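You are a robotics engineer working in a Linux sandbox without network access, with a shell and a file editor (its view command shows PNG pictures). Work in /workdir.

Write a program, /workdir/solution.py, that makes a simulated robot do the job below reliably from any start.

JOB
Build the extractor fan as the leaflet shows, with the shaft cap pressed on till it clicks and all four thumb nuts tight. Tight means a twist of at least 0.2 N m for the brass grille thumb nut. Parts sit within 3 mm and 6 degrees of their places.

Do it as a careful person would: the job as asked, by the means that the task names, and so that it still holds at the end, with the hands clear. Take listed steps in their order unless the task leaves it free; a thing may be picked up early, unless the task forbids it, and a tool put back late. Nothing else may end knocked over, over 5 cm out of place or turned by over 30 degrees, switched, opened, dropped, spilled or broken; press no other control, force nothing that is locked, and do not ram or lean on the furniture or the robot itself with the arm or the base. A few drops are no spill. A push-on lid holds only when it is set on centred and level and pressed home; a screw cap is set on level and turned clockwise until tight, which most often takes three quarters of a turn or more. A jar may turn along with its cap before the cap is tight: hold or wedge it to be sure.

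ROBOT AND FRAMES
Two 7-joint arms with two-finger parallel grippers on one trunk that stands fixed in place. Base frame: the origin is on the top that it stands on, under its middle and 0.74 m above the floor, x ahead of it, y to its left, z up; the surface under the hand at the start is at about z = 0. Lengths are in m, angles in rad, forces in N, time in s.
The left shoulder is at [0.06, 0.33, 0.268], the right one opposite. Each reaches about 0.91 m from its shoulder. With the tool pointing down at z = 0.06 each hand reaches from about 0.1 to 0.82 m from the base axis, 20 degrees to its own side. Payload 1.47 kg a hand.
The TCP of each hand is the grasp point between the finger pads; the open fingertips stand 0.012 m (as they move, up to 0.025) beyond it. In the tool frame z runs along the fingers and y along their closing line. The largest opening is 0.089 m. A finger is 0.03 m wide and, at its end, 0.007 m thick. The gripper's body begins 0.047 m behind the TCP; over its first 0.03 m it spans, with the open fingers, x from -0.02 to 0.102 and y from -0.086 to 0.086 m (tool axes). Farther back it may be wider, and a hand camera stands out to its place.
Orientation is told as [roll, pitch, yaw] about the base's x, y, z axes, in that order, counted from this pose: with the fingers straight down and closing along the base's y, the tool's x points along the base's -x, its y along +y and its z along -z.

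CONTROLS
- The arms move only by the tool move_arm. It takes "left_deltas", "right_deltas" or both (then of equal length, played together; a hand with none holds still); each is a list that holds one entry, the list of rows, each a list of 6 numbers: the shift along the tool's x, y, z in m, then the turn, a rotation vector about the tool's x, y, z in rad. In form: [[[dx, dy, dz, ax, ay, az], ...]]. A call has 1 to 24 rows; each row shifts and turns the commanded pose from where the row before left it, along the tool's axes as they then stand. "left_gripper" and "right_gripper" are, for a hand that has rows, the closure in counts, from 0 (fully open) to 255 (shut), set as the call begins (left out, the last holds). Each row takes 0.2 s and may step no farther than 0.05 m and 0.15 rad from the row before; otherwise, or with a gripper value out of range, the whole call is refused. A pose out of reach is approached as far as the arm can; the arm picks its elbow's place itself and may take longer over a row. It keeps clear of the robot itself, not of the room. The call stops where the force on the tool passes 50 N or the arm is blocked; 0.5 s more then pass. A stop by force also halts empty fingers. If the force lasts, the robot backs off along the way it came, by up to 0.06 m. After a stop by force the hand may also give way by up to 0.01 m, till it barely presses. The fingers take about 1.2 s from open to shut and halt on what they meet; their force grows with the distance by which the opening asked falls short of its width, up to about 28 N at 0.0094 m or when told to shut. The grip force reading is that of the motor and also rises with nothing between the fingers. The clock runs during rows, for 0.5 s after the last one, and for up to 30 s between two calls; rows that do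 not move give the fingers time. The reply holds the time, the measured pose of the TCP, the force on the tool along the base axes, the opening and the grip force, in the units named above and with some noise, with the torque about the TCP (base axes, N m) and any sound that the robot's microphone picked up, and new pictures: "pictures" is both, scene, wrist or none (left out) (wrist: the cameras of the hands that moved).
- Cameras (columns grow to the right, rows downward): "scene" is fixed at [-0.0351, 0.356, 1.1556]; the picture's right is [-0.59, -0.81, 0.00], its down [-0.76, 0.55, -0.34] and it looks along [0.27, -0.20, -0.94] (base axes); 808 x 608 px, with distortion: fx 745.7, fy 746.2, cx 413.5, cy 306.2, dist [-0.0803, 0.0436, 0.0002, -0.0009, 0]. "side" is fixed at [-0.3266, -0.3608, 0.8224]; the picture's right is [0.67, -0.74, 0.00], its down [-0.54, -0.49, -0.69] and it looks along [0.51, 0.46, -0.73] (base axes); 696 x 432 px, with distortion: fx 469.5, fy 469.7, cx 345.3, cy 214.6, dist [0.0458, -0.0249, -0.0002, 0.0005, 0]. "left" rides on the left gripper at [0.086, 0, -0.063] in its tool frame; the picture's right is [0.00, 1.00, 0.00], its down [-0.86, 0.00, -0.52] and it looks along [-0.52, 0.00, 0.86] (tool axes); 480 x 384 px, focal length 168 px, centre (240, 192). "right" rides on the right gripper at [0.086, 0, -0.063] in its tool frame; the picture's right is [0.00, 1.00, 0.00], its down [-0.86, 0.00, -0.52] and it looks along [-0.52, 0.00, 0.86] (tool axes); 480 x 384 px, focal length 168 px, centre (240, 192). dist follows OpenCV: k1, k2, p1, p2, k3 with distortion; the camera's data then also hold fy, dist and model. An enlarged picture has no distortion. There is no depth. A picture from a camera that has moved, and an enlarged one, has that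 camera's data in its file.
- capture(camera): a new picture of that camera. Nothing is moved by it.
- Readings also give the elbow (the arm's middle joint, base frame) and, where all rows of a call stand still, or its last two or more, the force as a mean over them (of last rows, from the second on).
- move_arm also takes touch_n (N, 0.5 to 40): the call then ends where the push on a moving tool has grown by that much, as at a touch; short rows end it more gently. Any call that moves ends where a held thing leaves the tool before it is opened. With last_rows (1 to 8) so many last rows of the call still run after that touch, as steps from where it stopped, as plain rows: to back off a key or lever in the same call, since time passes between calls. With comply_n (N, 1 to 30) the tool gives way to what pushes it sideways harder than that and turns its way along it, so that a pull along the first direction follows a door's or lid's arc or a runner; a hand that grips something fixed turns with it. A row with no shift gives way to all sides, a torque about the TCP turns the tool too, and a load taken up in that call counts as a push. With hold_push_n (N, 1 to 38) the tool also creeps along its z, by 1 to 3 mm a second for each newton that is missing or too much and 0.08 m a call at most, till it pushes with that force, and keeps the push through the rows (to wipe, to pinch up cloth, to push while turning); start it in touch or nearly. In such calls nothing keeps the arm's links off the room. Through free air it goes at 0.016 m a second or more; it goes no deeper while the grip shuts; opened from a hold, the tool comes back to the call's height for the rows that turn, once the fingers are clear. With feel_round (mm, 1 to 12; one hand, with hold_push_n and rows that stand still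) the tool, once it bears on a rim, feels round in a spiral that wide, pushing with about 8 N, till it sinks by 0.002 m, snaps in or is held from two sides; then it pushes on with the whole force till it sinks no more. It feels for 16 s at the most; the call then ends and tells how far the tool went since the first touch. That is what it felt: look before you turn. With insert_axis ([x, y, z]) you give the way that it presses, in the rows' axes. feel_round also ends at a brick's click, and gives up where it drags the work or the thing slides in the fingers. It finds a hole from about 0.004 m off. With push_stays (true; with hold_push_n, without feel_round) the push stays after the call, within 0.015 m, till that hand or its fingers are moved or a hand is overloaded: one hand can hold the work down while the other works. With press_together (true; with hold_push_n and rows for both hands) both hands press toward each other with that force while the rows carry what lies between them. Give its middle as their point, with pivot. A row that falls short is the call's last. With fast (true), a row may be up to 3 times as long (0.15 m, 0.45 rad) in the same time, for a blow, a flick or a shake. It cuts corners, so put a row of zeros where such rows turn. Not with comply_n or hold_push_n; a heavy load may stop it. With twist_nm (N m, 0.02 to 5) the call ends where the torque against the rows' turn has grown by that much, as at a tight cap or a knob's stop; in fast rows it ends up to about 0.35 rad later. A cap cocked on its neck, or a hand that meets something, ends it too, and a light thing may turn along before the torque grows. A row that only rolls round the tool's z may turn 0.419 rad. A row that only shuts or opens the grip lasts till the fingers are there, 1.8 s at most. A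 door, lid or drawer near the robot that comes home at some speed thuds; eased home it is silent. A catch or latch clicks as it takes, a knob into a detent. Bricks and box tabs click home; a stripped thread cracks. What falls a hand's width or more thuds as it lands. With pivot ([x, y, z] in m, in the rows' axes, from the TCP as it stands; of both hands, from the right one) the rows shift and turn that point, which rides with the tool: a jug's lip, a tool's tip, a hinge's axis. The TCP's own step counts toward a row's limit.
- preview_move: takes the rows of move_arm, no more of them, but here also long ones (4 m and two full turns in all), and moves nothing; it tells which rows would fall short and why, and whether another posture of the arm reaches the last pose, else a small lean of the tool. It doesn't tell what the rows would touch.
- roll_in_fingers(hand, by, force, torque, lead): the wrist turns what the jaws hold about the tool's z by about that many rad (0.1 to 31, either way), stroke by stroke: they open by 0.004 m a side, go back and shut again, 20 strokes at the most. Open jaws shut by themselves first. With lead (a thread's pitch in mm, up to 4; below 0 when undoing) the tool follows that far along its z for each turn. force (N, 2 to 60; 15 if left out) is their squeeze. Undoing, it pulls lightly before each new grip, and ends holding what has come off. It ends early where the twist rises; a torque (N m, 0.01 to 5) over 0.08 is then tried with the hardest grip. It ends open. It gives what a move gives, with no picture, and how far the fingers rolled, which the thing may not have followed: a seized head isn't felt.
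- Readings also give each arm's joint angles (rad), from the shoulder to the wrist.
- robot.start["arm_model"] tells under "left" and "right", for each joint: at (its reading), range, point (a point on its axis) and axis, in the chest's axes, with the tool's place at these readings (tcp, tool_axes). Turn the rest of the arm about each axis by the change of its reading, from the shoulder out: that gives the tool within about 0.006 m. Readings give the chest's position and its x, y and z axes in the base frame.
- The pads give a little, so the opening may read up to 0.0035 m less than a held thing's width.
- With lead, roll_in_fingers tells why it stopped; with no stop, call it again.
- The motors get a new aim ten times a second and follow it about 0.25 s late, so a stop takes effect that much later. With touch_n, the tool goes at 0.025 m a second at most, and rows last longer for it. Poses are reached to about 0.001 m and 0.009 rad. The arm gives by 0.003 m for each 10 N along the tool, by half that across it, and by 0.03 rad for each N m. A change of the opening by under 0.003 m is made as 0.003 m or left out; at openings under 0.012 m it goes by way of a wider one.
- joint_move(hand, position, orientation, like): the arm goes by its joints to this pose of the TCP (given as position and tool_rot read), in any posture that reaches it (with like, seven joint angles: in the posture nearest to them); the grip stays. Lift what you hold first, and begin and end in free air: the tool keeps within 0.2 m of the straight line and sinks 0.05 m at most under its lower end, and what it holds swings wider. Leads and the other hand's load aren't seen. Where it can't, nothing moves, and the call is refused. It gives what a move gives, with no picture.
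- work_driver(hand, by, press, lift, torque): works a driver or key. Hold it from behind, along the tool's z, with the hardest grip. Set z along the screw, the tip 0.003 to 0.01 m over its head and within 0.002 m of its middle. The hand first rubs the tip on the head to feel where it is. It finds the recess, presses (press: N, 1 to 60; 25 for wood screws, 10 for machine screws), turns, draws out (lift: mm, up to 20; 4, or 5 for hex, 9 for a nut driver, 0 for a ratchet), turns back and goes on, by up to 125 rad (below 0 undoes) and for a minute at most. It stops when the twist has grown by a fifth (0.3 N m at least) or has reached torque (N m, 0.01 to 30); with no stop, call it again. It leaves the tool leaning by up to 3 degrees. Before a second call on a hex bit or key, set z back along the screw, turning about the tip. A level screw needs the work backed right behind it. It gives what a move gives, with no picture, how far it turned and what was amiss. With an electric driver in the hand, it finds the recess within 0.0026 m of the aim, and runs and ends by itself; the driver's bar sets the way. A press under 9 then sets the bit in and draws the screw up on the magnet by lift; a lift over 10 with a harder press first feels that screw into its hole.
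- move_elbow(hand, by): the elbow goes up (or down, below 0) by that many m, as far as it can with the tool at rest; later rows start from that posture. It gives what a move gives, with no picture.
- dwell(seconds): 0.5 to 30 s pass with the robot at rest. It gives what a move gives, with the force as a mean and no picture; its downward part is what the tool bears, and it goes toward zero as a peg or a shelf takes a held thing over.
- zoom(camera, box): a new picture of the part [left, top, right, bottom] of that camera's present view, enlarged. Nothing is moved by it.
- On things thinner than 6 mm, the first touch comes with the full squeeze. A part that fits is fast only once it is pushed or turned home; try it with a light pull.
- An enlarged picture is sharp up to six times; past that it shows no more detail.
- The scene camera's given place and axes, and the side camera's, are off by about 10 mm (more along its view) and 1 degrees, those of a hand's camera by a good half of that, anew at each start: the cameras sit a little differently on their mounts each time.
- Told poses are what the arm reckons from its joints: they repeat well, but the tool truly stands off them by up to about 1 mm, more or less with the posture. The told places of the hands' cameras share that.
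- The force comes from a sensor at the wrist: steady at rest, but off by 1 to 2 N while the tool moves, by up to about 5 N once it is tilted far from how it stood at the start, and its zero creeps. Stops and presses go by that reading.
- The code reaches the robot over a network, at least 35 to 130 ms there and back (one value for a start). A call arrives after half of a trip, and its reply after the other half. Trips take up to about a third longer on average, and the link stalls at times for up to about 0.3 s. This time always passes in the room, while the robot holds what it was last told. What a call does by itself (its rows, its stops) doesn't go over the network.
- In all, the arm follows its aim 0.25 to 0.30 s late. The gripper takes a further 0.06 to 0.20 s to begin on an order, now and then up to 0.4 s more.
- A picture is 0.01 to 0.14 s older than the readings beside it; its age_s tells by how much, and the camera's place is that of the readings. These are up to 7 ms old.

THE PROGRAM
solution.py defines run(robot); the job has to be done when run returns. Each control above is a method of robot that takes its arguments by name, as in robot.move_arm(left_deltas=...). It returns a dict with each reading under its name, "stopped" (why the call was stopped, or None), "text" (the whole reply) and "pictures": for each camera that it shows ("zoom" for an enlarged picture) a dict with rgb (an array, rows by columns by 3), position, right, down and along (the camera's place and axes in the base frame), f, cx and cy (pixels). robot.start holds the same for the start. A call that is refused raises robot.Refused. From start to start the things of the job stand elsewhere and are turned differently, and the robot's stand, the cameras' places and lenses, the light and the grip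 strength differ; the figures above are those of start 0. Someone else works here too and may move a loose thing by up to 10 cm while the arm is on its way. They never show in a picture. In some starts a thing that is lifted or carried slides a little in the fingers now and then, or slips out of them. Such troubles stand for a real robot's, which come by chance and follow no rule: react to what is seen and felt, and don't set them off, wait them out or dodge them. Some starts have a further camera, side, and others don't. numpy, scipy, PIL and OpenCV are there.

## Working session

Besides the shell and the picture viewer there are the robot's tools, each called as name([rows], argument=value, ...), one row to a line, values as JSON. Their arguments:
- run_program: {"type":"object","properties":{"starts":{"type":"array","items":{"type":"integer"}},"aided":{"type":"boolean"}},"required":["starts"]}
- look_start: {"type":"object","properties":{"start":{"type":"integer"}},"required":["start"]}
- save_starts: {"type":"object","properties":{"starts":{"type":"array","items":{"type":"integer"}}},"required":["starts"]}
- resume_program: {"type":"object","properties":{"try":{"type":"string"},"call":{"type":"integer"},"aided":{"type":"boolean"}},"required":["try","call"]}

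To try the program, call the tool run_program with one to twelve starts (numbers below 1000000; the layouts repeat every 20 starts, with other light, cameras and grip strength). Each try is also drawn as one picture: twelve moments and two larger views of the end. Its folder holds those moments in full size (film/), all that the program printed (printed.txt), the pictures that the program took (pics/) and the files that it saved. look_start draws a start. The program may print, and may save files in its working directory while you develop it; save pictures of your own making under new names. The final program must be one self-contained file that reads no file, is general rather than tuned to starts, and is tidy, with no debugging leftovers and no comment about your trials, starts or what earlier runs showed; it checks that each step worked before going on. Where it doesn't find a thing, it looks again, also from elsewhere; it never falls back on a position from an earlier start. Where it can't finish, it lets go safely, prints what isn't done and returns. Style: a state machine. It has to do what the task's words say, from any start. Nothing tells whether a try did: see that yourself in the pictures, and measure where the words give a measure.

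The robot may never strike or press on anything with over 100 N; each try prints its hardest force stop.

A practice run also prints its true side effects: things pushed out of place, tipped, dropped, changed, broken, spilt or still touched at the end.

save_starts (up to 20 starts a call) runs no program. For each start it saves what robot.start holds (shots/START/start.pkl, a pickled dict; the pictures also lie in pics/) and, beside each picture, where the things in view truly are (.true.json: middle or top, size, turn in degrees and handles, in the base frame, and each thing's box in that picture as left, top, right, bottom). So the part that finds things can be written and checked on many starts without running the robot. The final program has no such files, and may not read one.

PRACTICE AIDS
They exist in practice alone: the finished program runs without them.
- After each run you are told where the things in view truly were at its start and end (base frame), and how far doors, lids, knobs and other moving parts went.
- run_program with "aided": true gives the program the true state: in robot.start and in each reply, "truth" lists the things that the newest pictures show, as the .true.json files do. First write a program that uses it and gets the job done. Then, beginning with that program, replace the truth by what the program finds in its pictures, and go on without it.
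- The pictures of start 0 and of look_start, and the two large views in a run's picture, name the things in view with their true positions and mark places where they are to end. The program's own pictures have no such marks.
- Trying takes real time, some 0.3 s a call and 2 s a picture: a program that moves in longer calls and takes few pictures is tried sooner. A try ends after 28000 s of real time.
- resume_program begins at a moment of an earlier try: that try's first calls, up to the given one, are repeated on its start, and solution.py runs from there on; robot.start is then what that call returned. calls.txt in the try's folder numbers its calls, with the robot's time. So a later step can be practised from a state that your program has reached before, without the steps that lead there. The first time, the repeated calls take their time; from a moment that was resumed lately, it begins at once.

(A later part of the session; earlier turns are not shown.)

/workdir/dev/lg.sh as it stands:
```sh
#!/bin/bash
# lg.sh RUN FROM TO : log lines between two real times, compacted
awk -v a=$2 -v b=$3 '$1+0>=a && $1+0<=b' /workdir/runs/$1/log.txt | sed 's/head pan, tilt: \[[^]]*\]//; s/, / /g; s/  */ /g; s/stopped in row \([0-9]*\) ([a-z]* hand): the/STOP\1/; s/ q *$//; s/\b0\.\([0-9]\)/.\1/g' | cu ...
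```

run_program(starts=[3003,3004,3006,3007,3008,3010,3011,3012,3014,3015,3018,3019], aided=false)

```text
start 3003: the program ran to its end; ended at 1295 s after 922 calls; force stops 0; side effects: none; picture: runs/028_start3003/film.png
truly, at the start (base frame, m): red draft flap middle [0.455, 0.12, 0.02], turned -90.0 degrees; fan motor middle [0.512, 0.323, 0.047], turned 27.0 degrees; yellow impeller middle [0.46, -0.19, 0.022], turned -90.0 degrees; white fan grille middle [0.449, -0.372, 0.019], turned 12.0 degrees; rubber grommet middle [0.515, -0.021, 0.015], turned 113.0 degrees; cream spacer sleeve middle [0.31, 0.19, 0.045], turned -90.0 degrees; rubber grommet middle [0.137, 0.129, 0.006], turned -180.0 degrees; cream spacer sleeve middle [0.24, 0.19, 0.045], turned -90.0 degrees; rubber grommet middle [0.348, -0.165, 0.015], turned -161.0 degrees; cream spacer sleeve middle [0.31, -0.27, 0.045], turned -90.0 degrees; rubber grommet middle [0.213, -0.211, 0.015], turned -52.0 degrees; cream spacer sleeve middle [0.24, -0.27, 0.045], turned -90.0 degrees; green shaft cap middle [0.278, -0.462, 0.008], turned -125.0 degrees; brass grille thumb nut middle [0.181, 0.309, 0.007], turned 122.0 degrees; brass grille thumb nut middle [0.228, 0.314, 0.016], turned 81.0 degrees; brass grille thumb nut middle [0.305, -0.309, 0.016], turned -141.0 degrees
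truly, at the end (base frame, m): red draft flap middle [0.331, -0.04, 0.03], turned -91.0 degrees; fan motor middle [0.33, -0.04, 0.082], turned -1.0 degrees; yellow impeller middle [0.33, -0.041, 0.1], turned -82.0 degrees; white fan grille middle [0.331, -0.039, 0.143], turned -1.0 degrees; rubber grommet middle [0.272, -0.097, 0.051], turned 112.0 degrees; cream spacer sleeve middle [0.272, -0.097, 0.097], turned -92.0 degrees; rubber grommet middle [0.388, -0.098, 0.051], turned 173.0 degrees; cream spacer sleeve middle [0.388, -0.099, 0.097], turned -92.0 degrees; rubber grommet middle [0.389, 0.017, 0.051], turned -144.0 degrees; cream spacer sleeve middle [0.39, 0.017, 0.097], turned -114.0 degrees; rubber grommet middle [0.274, 0.019, 0.051], turned -52.0 degrees; cream spacer sleeve middle [0.274, 0.019, 0.097], turned -92.0 degrees; green shaft cap middle [0.33, -0.04, 0.121], turned -127.0 degrees; brass grille thumb nut middle [0.273, 0.019, 0.145], turned 102.0 degrees; brass grille thumb nut middle [0.271, -0.097, 0.145], turned 70.0 degrees; brass grille thumb nut middle [0.389, 0.017, 0.145], turned -160.0 degrees
[1295] The fan is built.
real 3274 sim 1295.2

start 3004: the program ran to its end; ended at 1414 s after 956 calls; force stops 0; side effects: none; picture: runs/028_start3004/film.png
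truly, at the start (base frame, m): red draft flap middle [0.455, 0.22, 0.02], turned -90.0 degrees; fan motor middle [0.477, 0.437, 0.047], turned -35.0 degrees; yellow impeller middle [0.46, -0.09, 0.022], turned -90.0 degrees; white fan grille middle [0.474, -0.243, 0.019], turned -93.0 degrees; rubber grommet middle [0.379, 0.22, 0.015], turned -11.0 degrees; cream spacer sleeve middle [0.31, 0.29, 0.045], turned -90.0 degrees; rubber grommet middle [0.09, 0.171, 0.006], turned -76.0 degrees; cream spacer sleeve middle [0.24, 0.29, 0.045], turned -90.0 degrees; rubber grommet middle [0.376, -0.125, 0.015], turned -157.0 degrees; cream spacer sleeve middle [0.31, -0.17, 0.045], turned -90.0 degrees; rubber grommet middle [0.141, -0.138, 0.006], turned -122.0 degrees; cream spacer sleeve middle [0.24, -0.17, 0.045], turned -90.0 degrees; green shaft cap middle [0.284, -0.373, 0.009], turned 5.0 degrees; brass grille thumb nut middle [0.31, 0.328, 0.016], turned -74.0 degrees; brass grille thumb nut middle [0.215, 0.399, 0.016], turned 96.0 degrees; brass grille thumb nut middle [0.268, -0.39, 0.007], turned -122.0 degrees
truly, at the end (base frame, m): red draft flap middle [0.33, 0.06, 0.03], turned -90.0 degrees; fan motor middle [0.331, 0.059, 0.082], turned 0.0 degrees; yellow impeller middle [0.331, 0.059, 0.1], turned -90.0 degrees; white fan grille middle [0.329, 0.06, 0.143], turned -90.0 degrees; rubber grommet middle [0.389, 0.117, 0.051], turned -17.0 degrees; cream spacer sleeve middle [0.271, 0.118, 0.097], turned -93.0 degrees; rubber grommet middle [0.388, 0.002, 0.051], turned -79.0 degrees; cream spacer sleeve middle [0.387, 0.002, 0.097], turned -91.0 degrees; rubber grommet middle [0.272, 0.002, 0.051], turned -148.0 degrees; cream spacer sleeve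 middle [0.388, 0.117, 0.097], turned -87.0 degrees; rubber grommet middle [0.273, 0.118, 0.051], turned -106.0 degrees; cream spacer sleeve middle [0.272, 0.002, 0.097], turned -85.0 degrees; green shaft cap middle [0.331, 0.059, 0.121], turned 57.0 degrees; brass grille thumb nut middle [0.272, 0.118, 0.145], turned -89.0 degrees; brass grille thumb nut middle [0.388, 0.002, 0.145], turned 47.0 degrees; brass grille thumb nut middle [0.272, 0.002, 0.145], turned -139.0 degrees
[1414] The fan is built.
real 3732 sim 1413.8

start 3006: the program ran to its end; ended at 1258 s after 930 calls; force stops 0; side effects: none; picture: runs/028_start3006/film.png
truly, at the start (base frame, m): red draft flap middle [0.405, 0.27, 0.02], turned -90.0 degrees; fan motor middle [0.447, 0.445, 0.047], turned -121.0 degrees; yellow impeller middle [0.41, -0.04, 0.022], turned -90.0 degrees; white fan grille middle [0.431, -0.192, 0.019], turned 89.0 degrees; rubber grommet middle [0.312, 0.287, 0.015], turned 163.0 degrees; cream spacer sleeve middle [0.26, 0.34, 0.045], turned -90.0 degrees; rubber grommet middle [0.048, 0.229, 0.006], turned -38.0 degrees; cream spacer sleeve middle [0.19, 0.34, 0.045], turned -90.0 degrees; rubber grommet middle [0.33, -0.092, 0.015], turned 93.0 degrees; cream spacer sleeve middle [0.26, -0.12, 0.045], turned -90.0 degrees; rubber grommet middle [0.146, -0.033, 0.015], turned -14.0 degrees; cream spacer sleeve middle [0.19, -0.12, 0.045], turned -90.0 degrees; green shaft cap middle [0.266, -0.321, 0.009], turned -1.0 degrees; brass grille thumb nut middle [0.229, 0.458, 0.016], turned -118.0 degrees; brass grille thumb nut middle [0.18, 0.481, 0.016], turned 21.0 degrees; brass grille thumb nut middle [0.26, -0.2, 0.016], turned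 -90.0 degrees
truly, at the end (base frame, m): red draft flap middle [0.279, 0.11, 0.03], turned -91.0 degrees; fan motor middle [0.279, 0.11, 0.082], turned -91.0 degrees; yellow impeller middle [0.279, 0.109, 0.1], turned -83.0 degrees; white fan grille middle [0.279, 0.111, 0.143], turned 89.0 degrees; rubber grommet middle [0.339, 0.166, 0.051], turned 125.0 degrees; cream spacer sleeve middle [0.221, 0.053, 0.097], turned -87.0 degrees; rubber grommet middle [0.337, 0.051, 0.051], turned -10.0 degrees; cream spacer sleeve middle [0.336, 0.051, 0.097], turned -90.0 degrees; rubber grommet middle [0.223, 0.169, 0.051], turned 71.0 degrees; cream spacer sleeve middle [0.339, 0.167, 0.097], turned -88.0 degrees; rubber grommet middle [0.221, 0.053, 0.051], turned -35.0 degrees; cream spacer sleeve middle [0.222, 0.169, 0.097], turned -88.0 degrees; green shaft cap middle [0.279, 0.11, 0.121], turned -63.0 degrees; brass grille thumb nut middle [0.22, 0.053, 0.145], turned -139.0 degrees; brass grille thumb nut middle [0.223, 0.169, 0.145], turned -3.0 degrees; brass grille thumb nut middle [0.339, 0.167, 0.145], turned -108.0 degrees
[1258] The fan is built.
real 3169 sim 1257.5

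start 3007: the program ran to its end; ended at 1271 s after 932 calls; force stops 0; side effects: none; picture: runs/028_start3007/film.png
truly, at the start (base frame, m): red draft flap middle [0.455, 0.12, 0.02], turned -90.0 degrees; fan motor middle [0.466, 0.324, 0.047], turned -113.0 degrees; yellow impeller middle [0.46, -0.19, 0.022], turned -90.0 degrees; white fan grille middle [0.519, -0.37, 0.019], turned 117.0 degrees; rubber grommet middle [0.475, 0.033, 0.015], turned 169.0 degrees; cream spacer sleeve middle [0.31, 0.19, 0.045], turned -90.0 degrees; rubber grommet middle [0.121, 0.153, 0.006], turned 86.0 degrees; cream spacer sleeve middle [0.24, 0.19, 0.045], turned -90.0 degrees; rubber grommet middle [0.346, -0.259, 0.015], turned -33.0 degrees; cream spacer sleeve middle [0.31, -0.27, 0.045], turned -90.0 degrees; rubber grommet middle [0.219, 0.073, 0.015], turned -35.0 degrees; cream spacer sleeve middle [0.24, -0.27, 0.045], turned -90.0 degrees; green shaft cap middle [0.305, -0.356, 0.017], turned -177.0 degrees; brass grille thumb nut middle [0.096, 0.215, 0.007], turned -56.0 degrees; brass grille thumb nut middle [0.282, 0.349, 0.016], turned -47.0 degrees; brass grille thumb nut middle [0.309, -0.461, 0.007], turned -65.0 degrees
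truly, at the end (base frame, m): red draft flap middle [0.33, -0.04, 0.03], turned -91.0 degrees; fan motor middle [0.331, -0.041, 0.082], turned -90.0 degrees; yellow impeller middle [0.331, -0.041, 0.1], turned -96.0 degrees; white fan grille middle [0.329, -0.04, 0.143], turned 90.0 degrees; rubber grommet middle [0.389, 0.018, 0.051], turned 159.0 degrees; cream spacer sleeve middle [0.272, -0.098, 0.097], turned -94.0 degrees; rubber grommet middle [0.388, -0.098, 0.051], turned 108.0 degrees; cream spacer sleeve middle [0.388, -0.098, 0.097], turned -95.0 degrees; rubber grommet middle [0.273, 0.019, 0.051], turned -20.0 degrees; cream spacer sleeve middle [0.389, 0.018, 0.097], turned -94.0 degrees; rubber grommet middle [0.272, -0.097, 0.051], turned -100.0 degrees; cream spacer sleeve middle [0.273, 0.018, 0.097], turned -94.0 degrees; green shaft cap middle [0.331, -0.041, 0.121], turned 165.0 degrees; brass grille thumb nut middle [0.273, 0.018, 0.145], turned -71.0 degrees; brass grille thumb nut middle [0.272, -0.098, 0.145], turned -55.0 degrees; brass grille thumb nut middle [0.389, 0.017, 0.145], turned -88.0 degrees
[1271] The fan is built.
real 3163 sim 1271.4

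start 3008: the program ran to its end; ended at 1263 s after 931 calls; force stops 0; side effects: none; picture: runs/028_start3008/film.png
truly, at the start (base frame, m): red draft flap middle [0.405, 0.27, 0.02], turned -90.0 degrees; fan motor middle [0.421, 0.461, 0.047], turned -25.0 degrees; yellow impeller middle [0.41, -0.04, 0.022], turned -90.0 degrees; white fan grille middle [0.456, -0.22, 0.019], turned 142.0 degrees; rubber grommet middle [0.448, 0.088, 0.015], turned -144.0 degrees; cream spacer sleeve middle [0.26, 0.34, 0.045], turned -90.0 degrees; rubber grommet middle [0.11, 0.215, 0.006], turned 54.0 degrees; cream spacer sleeve middle [0.19, 0.34, 0.045], turned -90.0 degrees; rubber grommet middle [0.338, -0.047, 0.015], turned -87.0 degrees; cream spacer sleeve middle [0.26, -0.12, 0.045], turned -90.0 degrees; rubber grommet middle [0.136, 0.252, 0.009], turned -95.0 degrees; cream spacer sleeve middle [0.19, -0.12, 0.045], turned -90.0 degrees; green shaft cap middle [0.267, -0.317, 0.008], turned 11.0 degrees; brass grille thumb nut middle [0.179, 0.477, 0.016], turned -97.0 degrees; brass grille thumb nut middle [0.229, -0.155, 0.016], turned 85.0 degrees; brass grille thumb nut middle [0.131, -0.165, 0.007], turned 173.0 degrees
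truly, at the end (base frame, m): red draft flap middle [0.28, 0.11, 0.03], turned -91.0 degrees; fan motor middle [0.28, 0.11, 0.082], turned -1.0 degrees; yellow impeller middle [0.28, 0.11, 0.1], turned -91.0 degrees; white fan grille middle [0.281, 0.111, 0.143], turned 179.0 degrees; rubber grommet middle [0.339, 0.167, 0.051], turned -150.0 degrees; cream spacer sleeve middle [0.223, 0.169, 0.097], turned -93.0 degrees; rubber grommet middle [0.223, 0.169, 0.051], turned -12.0 degrees; cream spacer sleeve middle [0.338, 0.051, 0.097], turned -90.0 degrees; rubber grommet middle [0.222, 0.053, 0.051], turned -74.0 degrees; cream spacer sleeve middle [0.339, 0.167, 0.097], turned -88.0 degrees; rubber grommet middle [0.338, 0.051, 0.051], turned -61.0 degrees; cream spacer sleeve middle [0.222, 0.052, 0.097], turned -90.0 degrees; green shaft cap middle [0.28, 0.11, 0.121], turned 10.0 degrees; brass grille thumb nut middle [0.222, 0.053, 0.145], turned 36.0 degrees; brass grille thumb nut middle [0.338, 0.051, 0.145], turned 78.0 degrees; brass grille thumb nut middle [0.339, 0.167, 0.145], turned 68.0 degrees
[1263] The fan is built.
real 3112 sim 1262.9

start 3010: the program ran to its end; ended at 1244 s after 880 calls; force stops 0; side effects: none; picture: runs/028_start3010/film.png
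truly, at the start (base frame, m): red draft flap middle [0.434, 0.265, 0.02], turned -128.0 degrees; fan motor middle [0.473, 0.441, 0.047], turned 114.0 degrees; yellow impeller middle [0.46, -0.09, 0.022], turned -90.0 degrees; white fan grille middle [0.468, -0.301, 0.019], turned -60.0 degrees; rubber grommet middle [0.335, 0.207, 0.015], turned -177.0 degrees; cream spacer sleeve middle [0.31, 0.29, 0.045], turned -90.0 degrees; rubber grommet middle [0.278, -0.13, 0.015], turned -134.0 degrees; cream spacer sleeve middle [0.24, 0.29, 0.045], turned -90.0 degrees; rubber grommet middle [0.347, -0.077, 0.015], turned -57.0 degrees; cream spacer sleeve middle [0.31, -0.17, 0.045], turned -90.0 degrees; rubber grommet middle [0.213, -0.08, 0.015], turned -123.0 degrees; cream spacer sleeve middle [0.24, -0.17, 0.045], turned -90.0 degrees; green shaft cap middle [0.322, -0.305, 0.017], turned 23.0 degrees; brass grille thumb nut middle [0.227, 0.441, 0.016], turned -140.0 degrees; brass grille thumb nut middle [0.266, 0.336, 0.016], turned 140.0 degrees; brass grille thumb nut middle [0.31, -0.218, 0.016], turned 119.0 degrees
truly, at the end (base frame, m): red draft flap middle [0.33, 0.059, 0.03], turned -91.0 degrees; fan motor middle [0.33, 0.059, 0.082], turned 89.0 degrees; yellow impeller middle [0.33, 0.059, 0.1], turned -85.0 degrees; white fan grille middle [0.33, 0.06, 0.143], turned -91.0 degrees; rubber grommet middle [0.389, 0.116, 0.051], turned -175.0 degrees; cream spacer sleeve middle [0.273, 0.119, 0.097], turned -94.0 degrees; rubber grommet middle [0.388, 0.0, 0.051], turned -131.0 degrees; cream spacer sleeve middle [0.387, 0.0, 0.097], turned -93.0 degrees; rubber grommet middle [0.272, 0.002, 0.051], turned -64.0 degrees; cream spacer sleeve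 middle [0.389, 0.116, 0.097], turned -148.0 degrees; rubber grommet middle [0.274, 0.118, 0.051], turned -119.0 degrees; cream spacer sleeve middle [0.271, 0.002, 0.097], turned -95.0 degrees; green shaft cap middle [0.33, 0.059, 0.121], turned 23.0 degrees; brass grille thumb nut middle [0.274, 0.118, 0.145], turned -133.0 degrees; brass grille thumb nut middle [0.271, 0.002, 0.145], turned 120.0 degrees; brass grille thumb nut middle [0.39, 0.116, 0.145], turned 92.0 degrees
[1244] The fan is built.
real 3277 sim 1243.5

start 3011: the program ran to its end; ended at 1265 s after 923 calls; force stops 0; side effects: none; picture: runs/028_start3011/film.png
truly, at the start (base frame, m): red draft flap middle [0.405, 0.17, 0.02], turned -90.0 degrees; fan motor middle [0.446, 0.318, 0.047], turned 180.0 degrees; yellow impeller middle [0.41, -0.14, 0.022], turned -90.0 degrees; white fan grille middle [0.42, -0.346, 0.019], turned 104.0 degrees; rubber grommet middle [0.334, 0.158, 0.015], turned -164.0 degrees; cream spacer sleeve middle [0.26, 0.24, 0.045], turned -90.0 degrees; rubber grommet middle [0.055, 0.16, 0.006], turned -172.0 degrees; cream spacer sleeve middle [0.19, 0.24, 0.045], turned -90.0 degrees; rubber grommet middle [0.304, -0.201, 0.015], turned 123.0 degrees; cream spacer sleeve middle [0.26, -0.22, 0.045], turned -90.0 degrees; rubber grommet middle [0.232, -0.125, 0.015], turned -47.0 degrees; cream spacer sleeve middle [0.19, -0.22, 0.045], turned -90.0 degrees; green shaft cap middle [0.267, -0.393, 0.008], turned 173.0 degrees; brass grille thumb nut middle [0.196, 0.408, 0.011], turned 62.0 degrees; brass grille thumb nut middle [0.101, 0.239, 0.007], turned 93.0 degrees; brass grille thumb nut middle [0.255, -0.338, 0.016], turned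 -10.0 degrees
truly, at the end (base frame, m): red draft flap middle [0.281, 0.009, 0.03], turned -91.0 degrees; fan motor middle [0.281, 0.009, 0.082], turned 179.0 degrees; yellow impeller middle [0.281, 0.009, 0.1], turned -83.0 degrees; white fan grille middle [0.28, 0.009, 0.143], turned 89.0 degrees; rubber grommet middle [0.34, 0.066, 0.051], turned -163.0 degrees; cream spacer sleeve middle [0.221, -0.047, 0.097], turned -88.0 degrees; rubber grommet middle [0.337, -0.05, 0.051], turned -173.0 degrees; cream spacer sleeve middle [0.337, -0.049, 0.097], turned -94.0 degrees; rubber grommet middle [0.224, 0.068, 0.051], turned 109.0 degrees; cream spacer sleeve middle [0.339, 0.066, 0.097], turned -92.0 degrees; rubber grommet middle [0.222, -0.048, 0.051], turned -64.0 degrees; cream spacer sleeve middle [0.224, 0.069, 0.097], turned -88.0 degrees; green shaft cap middle [0.281, 0.009, 0.121], turned 171.0 degrees; brass grille thumb nut middle [0.221, -0.048, 0.145], turned -7.0 degrees; brass grille thumb nut middle [0.337, -0.05, 0.145], turned 33.0 degrees; brass grille thumb nut middle [0.34, 0.066, 0.145], turned -1.0 degrees
[1265] The fan is built.
real 3478 sim 1265.1

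start 3012: the program ran to its end; ended at 1291 s after 898 calls; force stops 0; side effects: none; picture: runs/028_start3012/film.png
truly, at the start (base frame, m): red draft flap middle [0.455, 0.32, 0.02], turned -90.0 degrees; fan motor middle [0.521, 0.504, 0.047], turned -2.0 degrees; yellow impeller middle [0.46, 0.01, 0.022], turned -90.0 degrees; white fan grille middle [0.459, -0.164, 0.019], turned -72.0 degrees; rubber grommet middle [0.374, 0.324, 0.015], turned -94.0 degrees; cream spacer sleeve middle [0.31, 0.39, 0.045], turned -90.0 degrees; rubber grommet middle [0.226, 0.291, 0.015], turned 125.0 degrees; cream spacer sleeve middle [0.24, 0.39, 0.045], turned -90.0 degrees; rubber grommet middle [0.323, -0.027, 0.015], turned -13.0 degrees; cream spacer sleeve middle [0.31, -0.07, 0.045], turned -90.0 degrees; rubber grommet middle [0.101, 0.031, 0.006], turned 91.0 degrees; cream spacer sleeve middle [0.24, -0.07, 0.045], turned -90.0 degrees; green shaft cap middle [0.298, -0.211, 0.017], turned -171.0 degrees; brass grille thumb nut middle [0.06, 0.465, 0.007], turned -12.0 degrees; brass grille thumb nut middle [0.186, 0.511, 0.009], turned -24.0 degrees; brass grille thumb nut middle [0.3, -0.124, 0.016], turned 31.0 degrees
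truly, at the end (base frame, m): red draft flap middle [0.331, 0.159, 0.03], turned -91.0 degrees; fan motor middle [0.331, 0.16, 0.082], turned -1.0 degrees; yellow impeller middle [0.332, 0.16, 0.1], turned -82.0 degrees; white fan grille middle [0.331, 0.16, 0.143], turned -1.0 degrees; rubber grommet middle [0.39, 0.216, 0.051], turned -91.0 degrees; cream spacer sleeve middle [0.39, 0.216, 0.097], turned -86.0 degrees; rubber grommet middle [0.274, 0.218, 0.051], turned 127.0 degrees; cream spacer sleeve middle [0.388, 0.101, 0.097], turned -91.0 degrees; rubber grommet middle [0.273, 0.102, 0.051], turned -20.0 degrees; cream spacer sleeve middle [0.272, 0.103, 0.097], turned -92.0 degrees; rubber grommet middle [0.389, 0.101, 0.051], turned 96.0 degrees; cream spacer sleeve middle [0.274, 0.218, 0.097], turned -90.0 degrees; green shaft cap middle [0.331, 0.16, 0.121], turned -171.0 degrees; brass grille thumb nut middle [0.388, 0.101, 0.145], turned -28.0 degrees; brass grille thumb nut middle [0.274, 0.218, 0.145], turned -45.0 degrees; brass grille thumb nut middle [0.39, 0.217, 0.145], turned 2.0 degrees
[1291] The fan is built.
real 3432 sim 1290.7

start 3014: the program ran to its end; ended at 1322 s after 926 calls; force stops 0; side effects: none; picture: runs/028_start3014/film.png
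truly, at the start (base frame, m): red draft flap middle [0.455, 0.27, 0.02], turned -90.0 degrees; fan motor middle [0.455, 0.452, 0.047], turned 162.0 degrees; yellow impeller middle [0.46, -0.04, 0.022], turned -90.0 degrees; white fan grille middle [0.436, -0.237, 0.019], turned 25.0 degrees; rubber grommet middle [0.321, 0.288, 0.015], turned -134.0 degrees; cream spacer sleeve middle [0.31, 0.34, 0.045], turned -90.0 degrees; rubber grommet middle [0.288, 0.253, 0.015], turned 118.0 degrees; cream spacer sleeve middle [0.24, 0.34, 0.045], turned -90.0 degrees; rubber grommet middle [0.322, -0.066, 0.015], turned -27.0 degrees; cream spacer sleeve middle [0.31, -0.12, 0.045], turned -90.0 degrees; rubber grommet middle [0.213, -0.013, 0.015], turned 42.0 degrees; cream spacer sleeve middle [0.24, -0.12, 0.045], turned -90.0 degrees; green shaft cap middle [0.31, -0.353, 0.008], turned -102.0 degrees; brass grille thumb nut middle [0.202, 0.394, 0.016], turned -63.0 degrees; brass grille thumb nut middle [0.196, 0.326, 0.016], turned -3.0 degrees; brass grille thumb nut middle [0.278, -0.236, 0.016], turned 180.0 degrees
truly, at the end (base frame, m): red draft flap middle [0.331, 0.11, 0.03], turned -91.0 degrees; fan motor middle [0.331, 0.11, 0.082], turned 179.0 degrees; yellow impeller middle [0.331, 0.109, 0.1], turned -91.0 degrees; white fan grille middle [0.33, 0.11, 0.143], turned -1.0 degrees; rubber grommet middle [0.389, 0.166, 0.051], turned -141.0 degrees; cream spacer sleeve middle [0.273, 0.169, 0.097], turned -95.0 degrees; rubber grommet middle [0.273, 0.169, 0.051], turned 85.0 degrees; cream spacer sleeve middle [0.387, 0.051, 0.097], turned -93.0 degrees; rubber grommet middle [0.387, 0.051, 0.051], turned -13.0 degrees; cream spacer sleeve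 middle [0.389, 0.167, 0.097], turned -120.0 degrees; rubber grommet middle [0.272, 0.053, 0.051], turned 73.0 degrees; cream spacer sleeve middle [0.271, 0.053, 0.097], turned -94.0 degrees; green shaft cap middle [0.331, 0.11, 0.121], turned -103.0 degrees; brass grille thumb nut middle [0.273, 0.169, 0.145], turned -86.0 degrees; brass grille thumb nut middle [0.271, 0.053, 0.145], turned -177.0 degrees; brass grille thumb nut middle [0.389, 0.167, 0.145], turned 160.0 degrees
[1322] The fan is built.
real 3414 sim 1322.3

start 3015: the program ran to its end; ended at 1379 s after 1037 calls; force stops 0; side effects: none; picture: runs/028_start3015/film.png
truly, at the start (base frame, m): red draft flap middle [0.455, 0.22, 0.02], turned -90.0 degrees; fan motor middle [0.465, 0.393, 0.047], turned 18.0 degrees; yellow impeller middle [0.46, -0.09, 0.022], turned -90.0 degrees; white fan grille middle [0.444, -0.284, 0.019], turned -116.0 degrees; rubber grommet middle [0.492, 0.06, 0.015], turned 153.0 degrees; cream spacer sleeve middle [0.31, 0.29, 0.045], turned -90.0 degrees; rubber grommet middle [0.181, 0.214, 0.006], turned -36.0 degrees; cream spacer sleeve middle [0.24, 0.29, 0.045], turned -90.0 degrees; rubber grommet middle [0.506, -0.012, 0.015], turned 14.0 degrees; cream spacer sleeve middle [0.31, -0.17, 0.045], turned -90.0 degrees; rubber grommet middle [0.18, -0.149, 0.006], turned -102.0 degrees; cream spacer sleeve middle [0.24, -0.17, 0.045], turned -90.0 degrees; green shaft cap middle [0.306, -0.322, 0.017], turned -144.0 degrees; brass grille thumb nut middle [0.285, 0.422, 0.016], turned -137.0 degrees; brass grille thumb nut middle [0.198, 0.43, 0.016], turned -72.0 degrees; brass grille thumb nut middle [0.22, -0.382, 0.007],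 turned 100.0 degrees
truly, at the end (base frame, m): red draft flap middle [0.33, 0.06, 0.03], turned -92.0 degrees; fan motor middle [0.33, 0.061, 0.082], turned -1.0 degrees; yellow impeller middle [0.33, 0.061, 0.1], turned -91.0 degrees; white fan grille middle [0.331, 0.061, 0.143], turned -91.0 degrees; rubber grommet middle [0.389, 0.117, 0.051], turned 166.0 degrees; cream spacer sleeve middle [0.387, 0.002, 0.097], turned -130.0 degrees; rubber grommet middle [0.387, 0.001, 0.051], turned -26.0 degrees; cream spacer sleeve middle [0.273, 0.119, 0.097], turned -86.0 degrees; rubber grommet middle [0.271, 0.003, 0.051], turned 10.0 degrees; cream spacer sleeve middle [0.388, 0.117, 0.097], turned -79.0 degrees; rubber grommet middle [0.273, 0.119, 0.051], turned -115.0 degrees; cream spacer sleeve middle [0.271, 0.004, 0.097], turned -95.0 degrees; green shaft cap middle [0.33, 0.061, 0.121], turned -145.0 degrees; brass grille thumb nut middle [0.389, 0.117, 0.145], turned -154.0 degrees; brass grille thumb nut middle [0.387, 0.001, 0.145], turned -155.0 degrees; brass grille thumb nut middle [0.273, 0.119, 0.145], turned 138.0 degrees
[634] FIT: the left arm was stopped on its way: stopped (left hand): the held thing left the tool; the commanded pos
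[1068] GRIP: the nut does not show between the fingers
[1379] The fan is built.
real 3475 sim 1379.3

start 3018: the program ran to its end; ended at 1317 s after 897 calls; force stops 0; side effects: none; picture: runs/028_start3018/film.png
truly, at the start (base frame, m): red draft flap middle [0.455, 0.27, 0.02], turned -90.0 degrees; fan motor middle [0.502, 0.475, 0.047], turned -63.0 degrees; yellow impeller middle [0.46, -0.04, 0.022], turned -90.0 degrees; white fan grille middle [0.47, -0.242, 0.019], turned -78.0 degrees; rubber grommet middle [0.348, 0.266, 0.015], turned 159.0 degrees; cream spacer sleeve middle [0.31, 0.34, 0.045], turned -90.0 degrees; rubber grommet middle [0.295, -0.031, 0.015], turned -153.0 degrees; cream spacer sleeve middle [0.24, 0.34, 0.045], turned -90.0 degrees; rubber grommet middle [0.481, 0.175, 0.015], turned -50.0 degrees; cream spacer sleeve middle [0.31, -0.12, 0.045], turned -90.0 degrees; rubber grommet middle [0.245, -0.089, 0.015], turned 167.0 degrees; cream spacer sleeve middle [0.24, -0.12, 0.045], turned -90.0 degrees; green shaft cap middle [0.327, -0.292, 0.008], turned 131.0 degrees; brass grille thumb nut middle [0.315, 0.499, 0.016], turned 170.0 degrees; brass grille thumb nut middle [0.204, 0.408, 0.016], turned -94.0 degrees; brass grille thumb nut middle [0.31, -0.2, 0.016], turned -90.0 degrees
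truly, at the end (base frame, m): red draft flap middle [0.33, 0.11, 0.03], turned -90.0 degrees; fan motor middle [0.329, 0.11, 0.082], turned -91.0 degrees; yellow impeller middle [0.329, 0.109, 0.1], turned -91.0 degrees; white fan grille middle [0.33, 0.11, 0.143], turned -91.0 degrees; rubber grommet middle [0.272, 0.053, 0.051], turned 122.0 degrees; cream spacer sleeve middle [0.273, 0.168, 0.097], turned -93.0 degrees; rubber grommet middle [0.273, 0.168, 0.051], turned -146.0 degrees; cream spacer sleeve middle [0.387, 0.051, 0.097], turned -95.0 degrees; rubber grommet middle [0.388, 0.167, 0.051], turned -53.0 degrees; cream spacer sleeve middle [0.388, 0.167, 0.097], turned -31.0 degrees; rubber grommet middle [0.387, 0.051, 0.051], turned -176.0 degrees; cream spacer sleeve middle [0.271, 0.053, 0.097], turned -93.0 degrees; green shaft cap middle [0.329, 0.11, 0.121], turned 133.0 degrees; brass grille thumb nut middle [0.271, 0.052, 0.145], turned 153.0 degrees; brass grille thumb nut middle [0.273, 0.168, 0.145], turned -119.0 degrees; brass grille thumb nut middle [0.389, 0.167, 0.145], turned -48.0 degrees
[1317] The fan is built.
real 3466 sim 1316.7

start 3019: the program ran to its end; ended at 2213 s after 1110 calls; force stops 0; side effects: none; picture: runs/028_start3019/film.png
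truly, at the start (base frame, m): red draft flap middle [0.455, 0.22, 0.02], turned -90.0 degrees; fan motor middle [0.431, 0.39, 0.047], turned 56.0 degrees; yellow impeller middle [0.46, -0.09, 0.022], turned -90.0 degrees; white fan grille middle [0.434, -0.289, 0.019], turned -175.0 degrees; rubber grommet middle [0.339, 0.246, 0.015], turned -85.0 degrees; cream spacer sleeve middle [0.31, 0.29, 0.045], turned -90.0 degrees; rubber grommet middle [0.137, 0.19, 0.006], turned 170.0 degrees; cream spacer sleeve middle [0.24, 0.29, 0.045], turned -90.0 degrees; rubber grommet middle [0.485, -0.01, 0.015], turned -100.0 degrees; cream spacer sleeve middle [0.31, -0.17, 0.045], turned -90.0 degrees; rubber grommet middle [0.116, -0.059, 0.006], turned -25.0 degrees; cream spacer sleeve middle [0.24, -0.17, 0.045], turned -90.0 degrees; green shaft cap middle [0.311, -0.32, 0.017], turned -30.0 degrees; brass grille thumb nut middle [0.237, 0.327, 0.016], turned -45.0 degrees; brass grille thumb nut middle [0.198, 0.396, 0.016], turned -177.0 degrees; brass grille thumb nut middle [0.282, -0.253, 0.016], turned 79.0 degrees
truly, at the end (base frame, m): red draft flap middle [0.331, 0.06, 0.03], turned -90.0 degrees; fan motor middle [0.329, 0.06, 0.082], turned 90.0 degrees; yellow impeller middle [0.329, 0.06, 0.1], turned -82.0 degrees; white fan grille middle [0.329, 0.061, 0.143], turned -180.0 degrees; rubber grommet middle [0.272, 0.002, 0.051], turned -114.0 degrees; cream spacer sleeve middle [0.271, 0.119, 0.097], turned -94.0 degrees; rubber grommet middle [0.387, 0.002, 0.051], turned 175.0 degrees; cream spacer sleeve middle [0.388, 0.002, 0.097], turned -96.0 degrees; rubber grommet middle [0.388, 0.118, 0.051], turned -106.0 degrees; cream spacer sleeve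 middle [0.388, 0.119, 0.097], turned -120.0 degrees; rubber grommet middle [0.272, 0.118, 0.051], turned 7.0 degrees; cream spacer sleeve middle [0.271, 0.003, 0.097], turned -95.0 degrees; green shaft cap middle [0.329, 0.06, 0.121], turned -30.0 degrees; brass grille thumb nut middle [0.271, 0.002, 0.145], turned -55.0 degrees; brass grille thumb nut middle [0.668, 0.27, 0.009], turned 94.0 degrees; brass grille thumb nut middle [0.388, 0.118, 0.145], turned 57.0 degrees
[1121] GRIP: the nut does not show between the fingers
[1202] SET_DOWN: the left arm was stopped on its way: stopped (left hand): the held thing left the tool; the commande
[1206] FIND: there is no way to take the nut
[1236] FIND: there is no way to take the nut
[1268] FIND: there is no way to take the nut
[1361] FIND: there is no way to take the nut
[1395] FIND: there is no way to take the nut
[1858] FIND: there is no way to take the nut
[2112] FIND: there is no way to take the nut
[2149] FIND: there is no way to take the nut
[2208] FIND: there is no way to take the nut
[2208] Not fitted: nut x1
real 4583 sim 2208.1
```

View /workdir/runs/028_start3019/film.png

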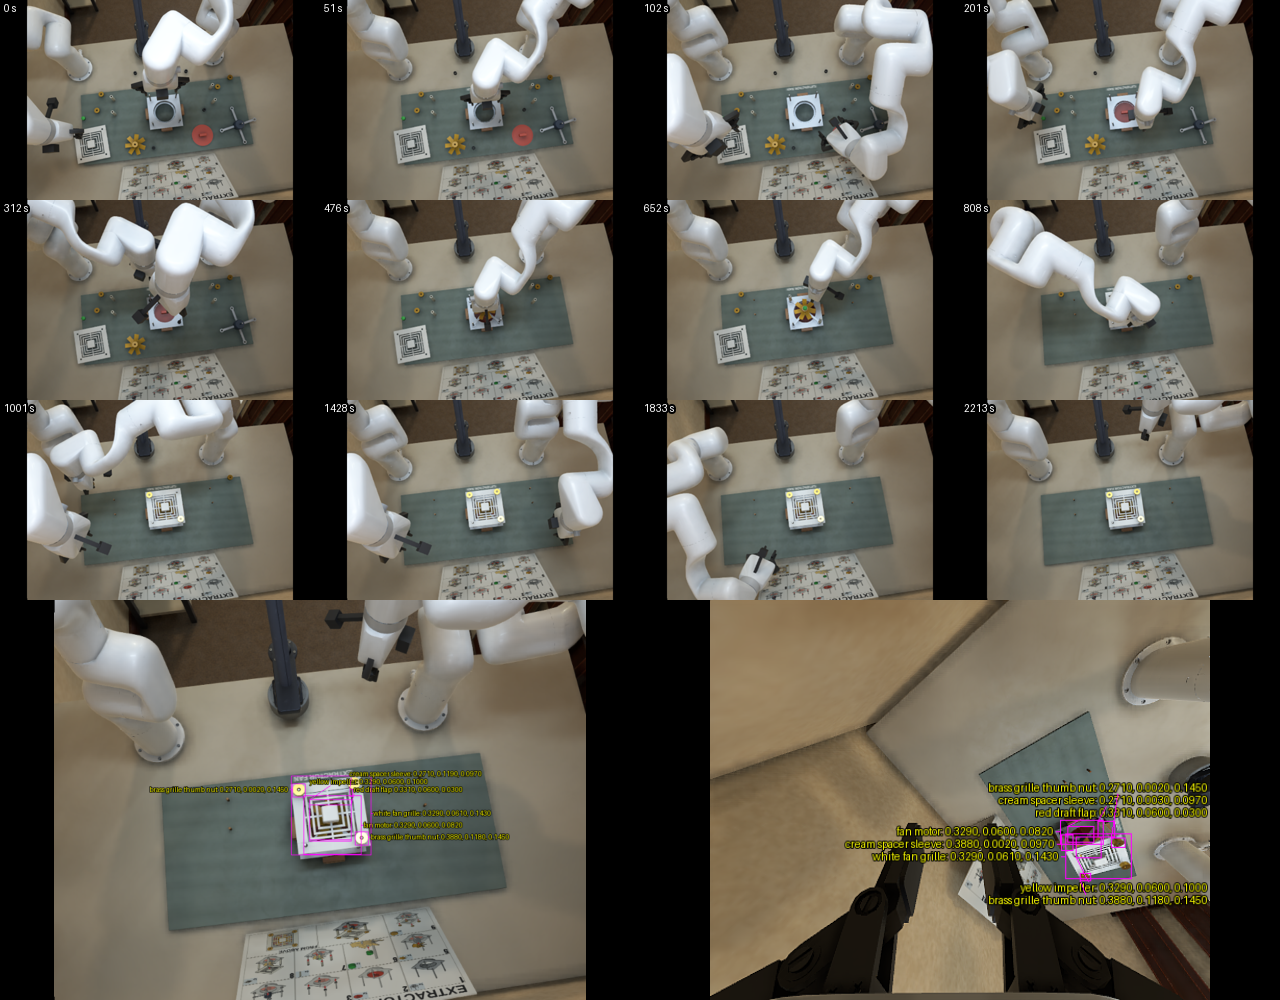

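```bash
cd /workdir; grep -n "PRINT" runs/028_start3019/log.txt | cut -c1-100; t=$(grep "PRINT GRIP" runs/028_start3019/log.txt | head -1 | awk '{print $1}'); dev/lg.sh 028_start3019 $((t-25)) $((t+330)) 190 | grep -v "fit fit_from" | head -90
```

```text
1227: 2836 PRINT GRIP: the nut does not show between the fingers
1285: 2941 PRINT SET_DOWN: the left arm was stopped on its way: stopped (left hand): the held thing 
1296: 2976 PRINT FIND: there is no way to take the nut
1304: 3024 PRINT FIND: there is no way to take the nut
1311: 3072 PRINT FIND: there is no way to take the nut
1348: 3219 PRINT FIND: there is no way to take the nut
1358: 3272 PRINT FIND: there is no way to take the nut
1480: 3986 PRINT FIND: there is no way to take the nut
1575: 4417 PRINT FIND: there is no way to take the nut
1584: 4486 PRINT FIND: there is no way to take the nut
1601: 4583 PRINT FIND: there is no way to take the nut
1603: 4583 PRINT Not fitted: nut x1
 2814 #811 1105.4 mo l [.2712 .1168 .2158] [-.007 -.005 1.145] F [.3 -.6 -.7] T .01 w .0372
 2816 #812 1107.1 jo l [.2985 .3099 .1714] [.103 .108 1.114] F [.2 -.5 -.9] T .0 w .0372 q [.7 -.8 -.6 2.7 -.4 1.3 -1.6]
 2817 #813 1108.8 jo l [.2116 .4215 .1344] [-.003 .304 1.049] F [.7 -.4 -.6] T -.01 w .0372 q [.0 -.9 -.7 2.9 -.4 1.3 -2.4]
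 2817 pick left nut[.197 .3962 .009 ] t0.00 y-.00 pitch .3 pinch [-6. 0. 19.9] True
 2817 == approach nut t=1108.8 call=813
 2819 refit left nut[.197 .3962 .009 ] t0.00 y-.00 -> nut[.1979 .3958 .009 ] t0.00 y-.00
 2821 pick left nut[.1979 .3958 .009 ] t0.00 y-.00 pitch .3 pinch [-6. 0. 19.9] True
 2821 == grip nut t=1108.8 call=815
 2823 #816 1112.4 mo l [.2126 .4212 .1344] [.003 .293 1.042] F [.3 -.8 -.7] T -.01 w .0372
 2826 #817 1116.0 mo l [.2017 .4024 .0626] [.0 .304 1.051] F [.3 -.7 -.8] T .0 w .0372
 2826 fit grip nut[.1977 .3962 .0089] t0.00 y-.00 s0.91 moved [-.1 .4 -.1] no truth
 2828 #819 1117.8 mo l [.1977 .397 .039] [.005 .297 1.051] F [.4 -.5 -1.0] T -.01 w .0372
 2828 touch left P[.1979 .3963 .0387] -> .0000
 2831 #820 1119.0 mo l [.1973 .3968 .0388] [.005 .298 1.049] F [.2 -.6 -.4] T .0 w .0248
 2835 #821 1120.4 mo l [.197 .3977 .1929] [.004 .29 1.051] F [.1 -.6 -.9] T -.01 w .0 q STOP5 held thing left the tool; the commanded pose is now the measured one
 2836 #822 1121.3 mo l [.1967 .3977 .2111] [.005 .291 1.051] F [.5 -.6 -1.0] T -.01 w .0
 2836 fit_held v nut[.1966 .3978 .1813] t0.01 y-.00 P[.1967 .3977 .2111] .0000 -> None
 2836 in hand False [0. 0. 0.] [0. 0. 0.] no truth
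 2836 !! Setback('the nut does not show between the fingers')
 2836 PRINT GRIP: the nut does not show between the fingers
 2836 == recover nut t=1121.3 call=823
 2837 fit_held v nut[.1966 .3978 .1813] t0.01 y-.00 P[.1967 .3977 .2111] .0000 -> None
 2837 in hand False [0. 0. 0.] [0. 0. 0.] no truth
 2838 #825 1122.7 mo l [.1967 .3978 .2107] [.005 .293 1.051] F [.3 -.9 -.8] T -.02 w .0
 2839 #826 1124.1 mo l [.1967 .3978 .2107] [.005 .293 1.051] F [.3 -.7 -.8] T -.01 w .03
 2839 #827 1125.0 mo l [.197 .3977 .2161] [.005 .291 1.049] F [.1 -.8 -.9] T .0 w .03
 2839 == find nut t=1125.0 call=827
 2840 #828 1126.5 jo l [.2042 .4114 .2592] [-.001 .0 1.047] F [.2 -.7 -.7] T .03 w .03 q [-.5 -1.2 .0 2.8 .0 1.6 -2.6]
 2842 recognise nut [.1848 .3973 .0045] nut[.1918 .3965 .0095] t1.63 y-3.11 s0.90 no truth
 2856 #832 1137.0 mo l [.2041 .4114 .2593] [-.003 .0 1.047] F [.3 -.8 -.8] T .02 w .0368
 2858 #833 1139.5 jo l [.2116 .4132 .2009] [.154 -.009 2.121] F [.1 -.5 -.7] T .03 w .0368 q [-.1 -1.0 -.3 2.8 -.3 1.5 -1.2]
 2859 #834 1141.0 jo l [.2157 .4065 .1645] [.16 -.171 2.634] F [.3 -1.0 -.4] T -.01 w .0368 q [.1 -1.0 -.5 2.9 -.4 1.4 -.5]
 2860 #835 1142.6 jo l [.2143 .3963 .128] [-.004 -.317 -3.115] F [.7 -.7 -.5] T -.01 w .0368 q [.4 -.9 -.7 2.9 -.5 1.4 .2]
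 2860 pick left nut[.1916 .3959 .0126] t1.63 y-3.11 pitch 1.94 pinch [ 6. -0. 19.9] False
 2860 == approach nut t=1142.6 call=835
 2861 refit left nut[.1916 .3959 .0126] t1.63 y-3.11 -> nut[.1907 .3962 .0119] t1.57 y2.92
 2865 pick left nut[.1907 .3962 .0119] t1.57 y2.92 pitch 1.94 pinch [ 6. -0. 19.9] False
 2865 == grip nut t=1142.6 call=837
 2868 #838 1147.3 mo l [.2197 .3978 .1263] [.003 -.368 -3.094] F [.3 -.5 -.7] T .0 w .0368
 2870 #839 1151.0 mo l [.1919 .3961 .0557] [.005 -.37 -3.096] F [.6 -.9 -.4] T -.03 w .0368
 2870 fit grip nut[.1897 .3963 .0118] t1.58 y3.11 s0.82 moved [-1. 0. -.1] no truth
 2875 #841 1153.0 mo l [.1821 .3968 .0323] [-.006 -.37 -3.101] F [.6 -1.2 -.7] T -.04 w .0368
 2875 touch left P[.1821 .3959 .0324] -> .0000
 2876 #842 1154.2 mo l [.182 .3968 .0323] [-.006 -.37 -3.101] F [.6 -1.3 -.6] T -.04 w .0237
 2878 #843 1155.8 mo l [.1806 .3967 .2134] [-.005 -.372 -3.101] F [.7 -1.0 -1.3] T -.02 w .0237
 2879 fit_held v nut[.188 .3971 .1929] t1.57 y-2.02 P[.1806 .3967 .2134] .0237 -> nut[.1888 .3972 .1934] t1.60 y-2.90
 2879 in hand True [ .5 -.1 -.8] [-0. 1.3 -.2] no truth
 2879 == set_down nut t=1155.8 call=844
 2882 #845 1158.0 jo l [.3135 .3873 .2462] [-.101 -.363 -3.03] F [.7 -.6 -1.2] T .01 w .0237 q [.1 -.4 -.2 2.4 -.2 1.6 .1]
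 2885 #846 1160.2 jo l [.4621 .3327 .1618] [-.002 -.398 -3.136] F [.6 -.7 -.9] T -.02 w .0237 q [-.0 .2 .0 2.0 -.0 1.4 .0]
 2887 #847 1161.5 mo l [.4618 .3328 .072] [-.002 -.394 3.136] F [.6 -.8 -.7] T -.02 w .0237
 2890 #848 1163.5 mo l [.462 .3331 .0413] [.007 -.398 3.142] F [.2 -.2 -1.3] T .0 w .0237
 2890 touch left P[.4622 .3327 .0417] 3 -> .0000
 2893 #849 1165.5 mo l [.4627 .3324 .0409] [.003 -.398 3.138] F [.2 -1.0 -.6] T -.02 w .0368
 2895 #850 1167.9 mo l [.4627 .3327 .2156] [.003 -.398 3.138] F [.3 -1.0 -.8] T -.02 w .0368
 2895 == find nut t=1167.9 call=850
 2907 #851 1176.7 jo l [.4473 .2494 .1888] [.028 -.253 -1.688] F [.6 -.9 -.7] T .0 w .0368 q [-.2 -.2 .3 2.4 .4 1.0 1.3]
 2909 #852 1179.0 jo l [.4055 .3331 .1331] [-.002 -.375 .007] F [.3 -.8 -.4] T .05 w .0368 q [-.6 -.6 .7 2.9 .8 .4 2.6]
 2909 pick left nut[.4697 .3331 .0211] t1.57 y1.44 pitch 1.2 pinch [-11. 0. 23.9] False
 2909 == approach nut t=1179.0 call=852
 2910 refit left nut[.4697 .3331 .0211] t1.57 y1.44 -> nut[.47 .3318 .0209] t1.58 y2.31
 2915 pick left nut[.47 .3318 .0209] t1.58 y2.31 pitch 1.2 pinch [-6. -0. 23.9] False
 2915 == grip nut t=1179.0 call=854
 2919 #855 1185.2 mo l [.4088 .3323 .1328] [-.002 -.382 -.012] F [.4 -.9 -.5] T .06 w .0368
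 2921 #856 1188.8 mo l [.4374 .332 .0644] [.007 -.382 -.026] F [.3 -.7 -.5] T .05 w .0368
 2921 fit grip nut[.4708 .3321 .0212] t1.58 y2.21 s0.92 moved [.8 .3 .2] no truth
 2923 #858 1190.8 mo l [.4475 .3328 .0418] [-.009 -.375 -.003] F [.2 -1.1 -.8] T .08 w .0368
 2923 touch left P[.4474 .3324 .0411] -> .0000
 2927 #859 1192.2 mo l [.4474 .3325 .0418] [-.003 -.377 -.007] F [.3 -1.1 -.5] T .05 w .0237
 2931 #860 1194.6 mo l [.4475 .3331 .212] [-.004 -.377 -.005] F [.4 -.3 -.8] T .03 w .0237
 2931 fit_held v nut[.4709 .3329 .1913] t1.57 y1.83 P[.4475 .3331 .212 ] .0237 -> nut[.4706 .3327 .1915] t1.57 y1.44
 2931 in hand True [ .2 -.2 -.3] [-0. .3 -.1] no truth
 2931 == set_down nut t=1194.6 call=861
 2936 #862 1197.6 jo l [.46 .3158 .1923] [.016 -.288 -1.299] F [.5 -.5 -.8] T .01 w .0237 q [-.4 -.2 .3 2.4 .4 .9 1.5]
 2939 #863 1199.9 jo l [.464 .3122 .186] [.117 -.386 -1.969] F [.7 -.9 -1.0] T -.01 w .0237 q [-.3 -.1 .2 2.3 .5 1.1 .8]
 2941 #864 1201.9 jo l [.4684 .3132 .1808] [.394 -.401 -2.672] F [.6 -.6 -.8] T -.03 w .0 q [-.4 .0 .1 2.2 .5 1.3 .1] heard: thud stopped (left hand): the held thing left the tool; the comma
 2941 !! Setback('the left arm was stopped on its way: stopped (left hand): the held thing left the tool; the commanded pose is now the measured one')
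 2941 PRINT SET_DOWN: the left arm was stopped on its way: stopped (left hand): the held thing left the tool; the commanded pose is now the measured one
 2941 == recover nut t=1201.9 call=864
 2942 fit_held v nut[.4528 .2936 .1627] t1.62 y2.05 P[.4684 .3132 .1808] .0000 -> nut[.4512 .2912 .1608] t1.88 y1.41
 2942 in hand True [-1.5 .3 3.1] [ .2 -16.3 1.2] no truth
 2943 #866 1203.8 mo l [.4683 .3132 .1808] [.394 -.401 -2.672] F [.7 -.7 -.7] T -.04 w .03
 2944 #867 1204.9 mo l [.4687 .313 .2163] [.395 -.399 -2.672] F [.4 -.7 -.6] T -.02 w .03
 2944 == find nut t=1204.9 call=867
 2945 #868 1206.3 jo l [.4526 .3085 .2591] [-.002 .0 -2.618] F [.4 -.8 -.7] T .02 w .03 q [.1 -.3 .0 2.2 .0 1.2 .6]
 2948 recognise nut [.4072 .0554 .022 ] nut[.4238 .0909 .0388] t1.59 y1.19 s0.76 no truth
 2951 recognise nut [.4529 .168 .138 ] nut[.4632 .1706 .1463] t1.16 y0.16 s0.76 no truth
 2976 !! Setback('there is no way to take the nut')
 2976 PRINT FIND: there is no way to take the nut
 2976 == recover nut t=1206.3 call=871
```

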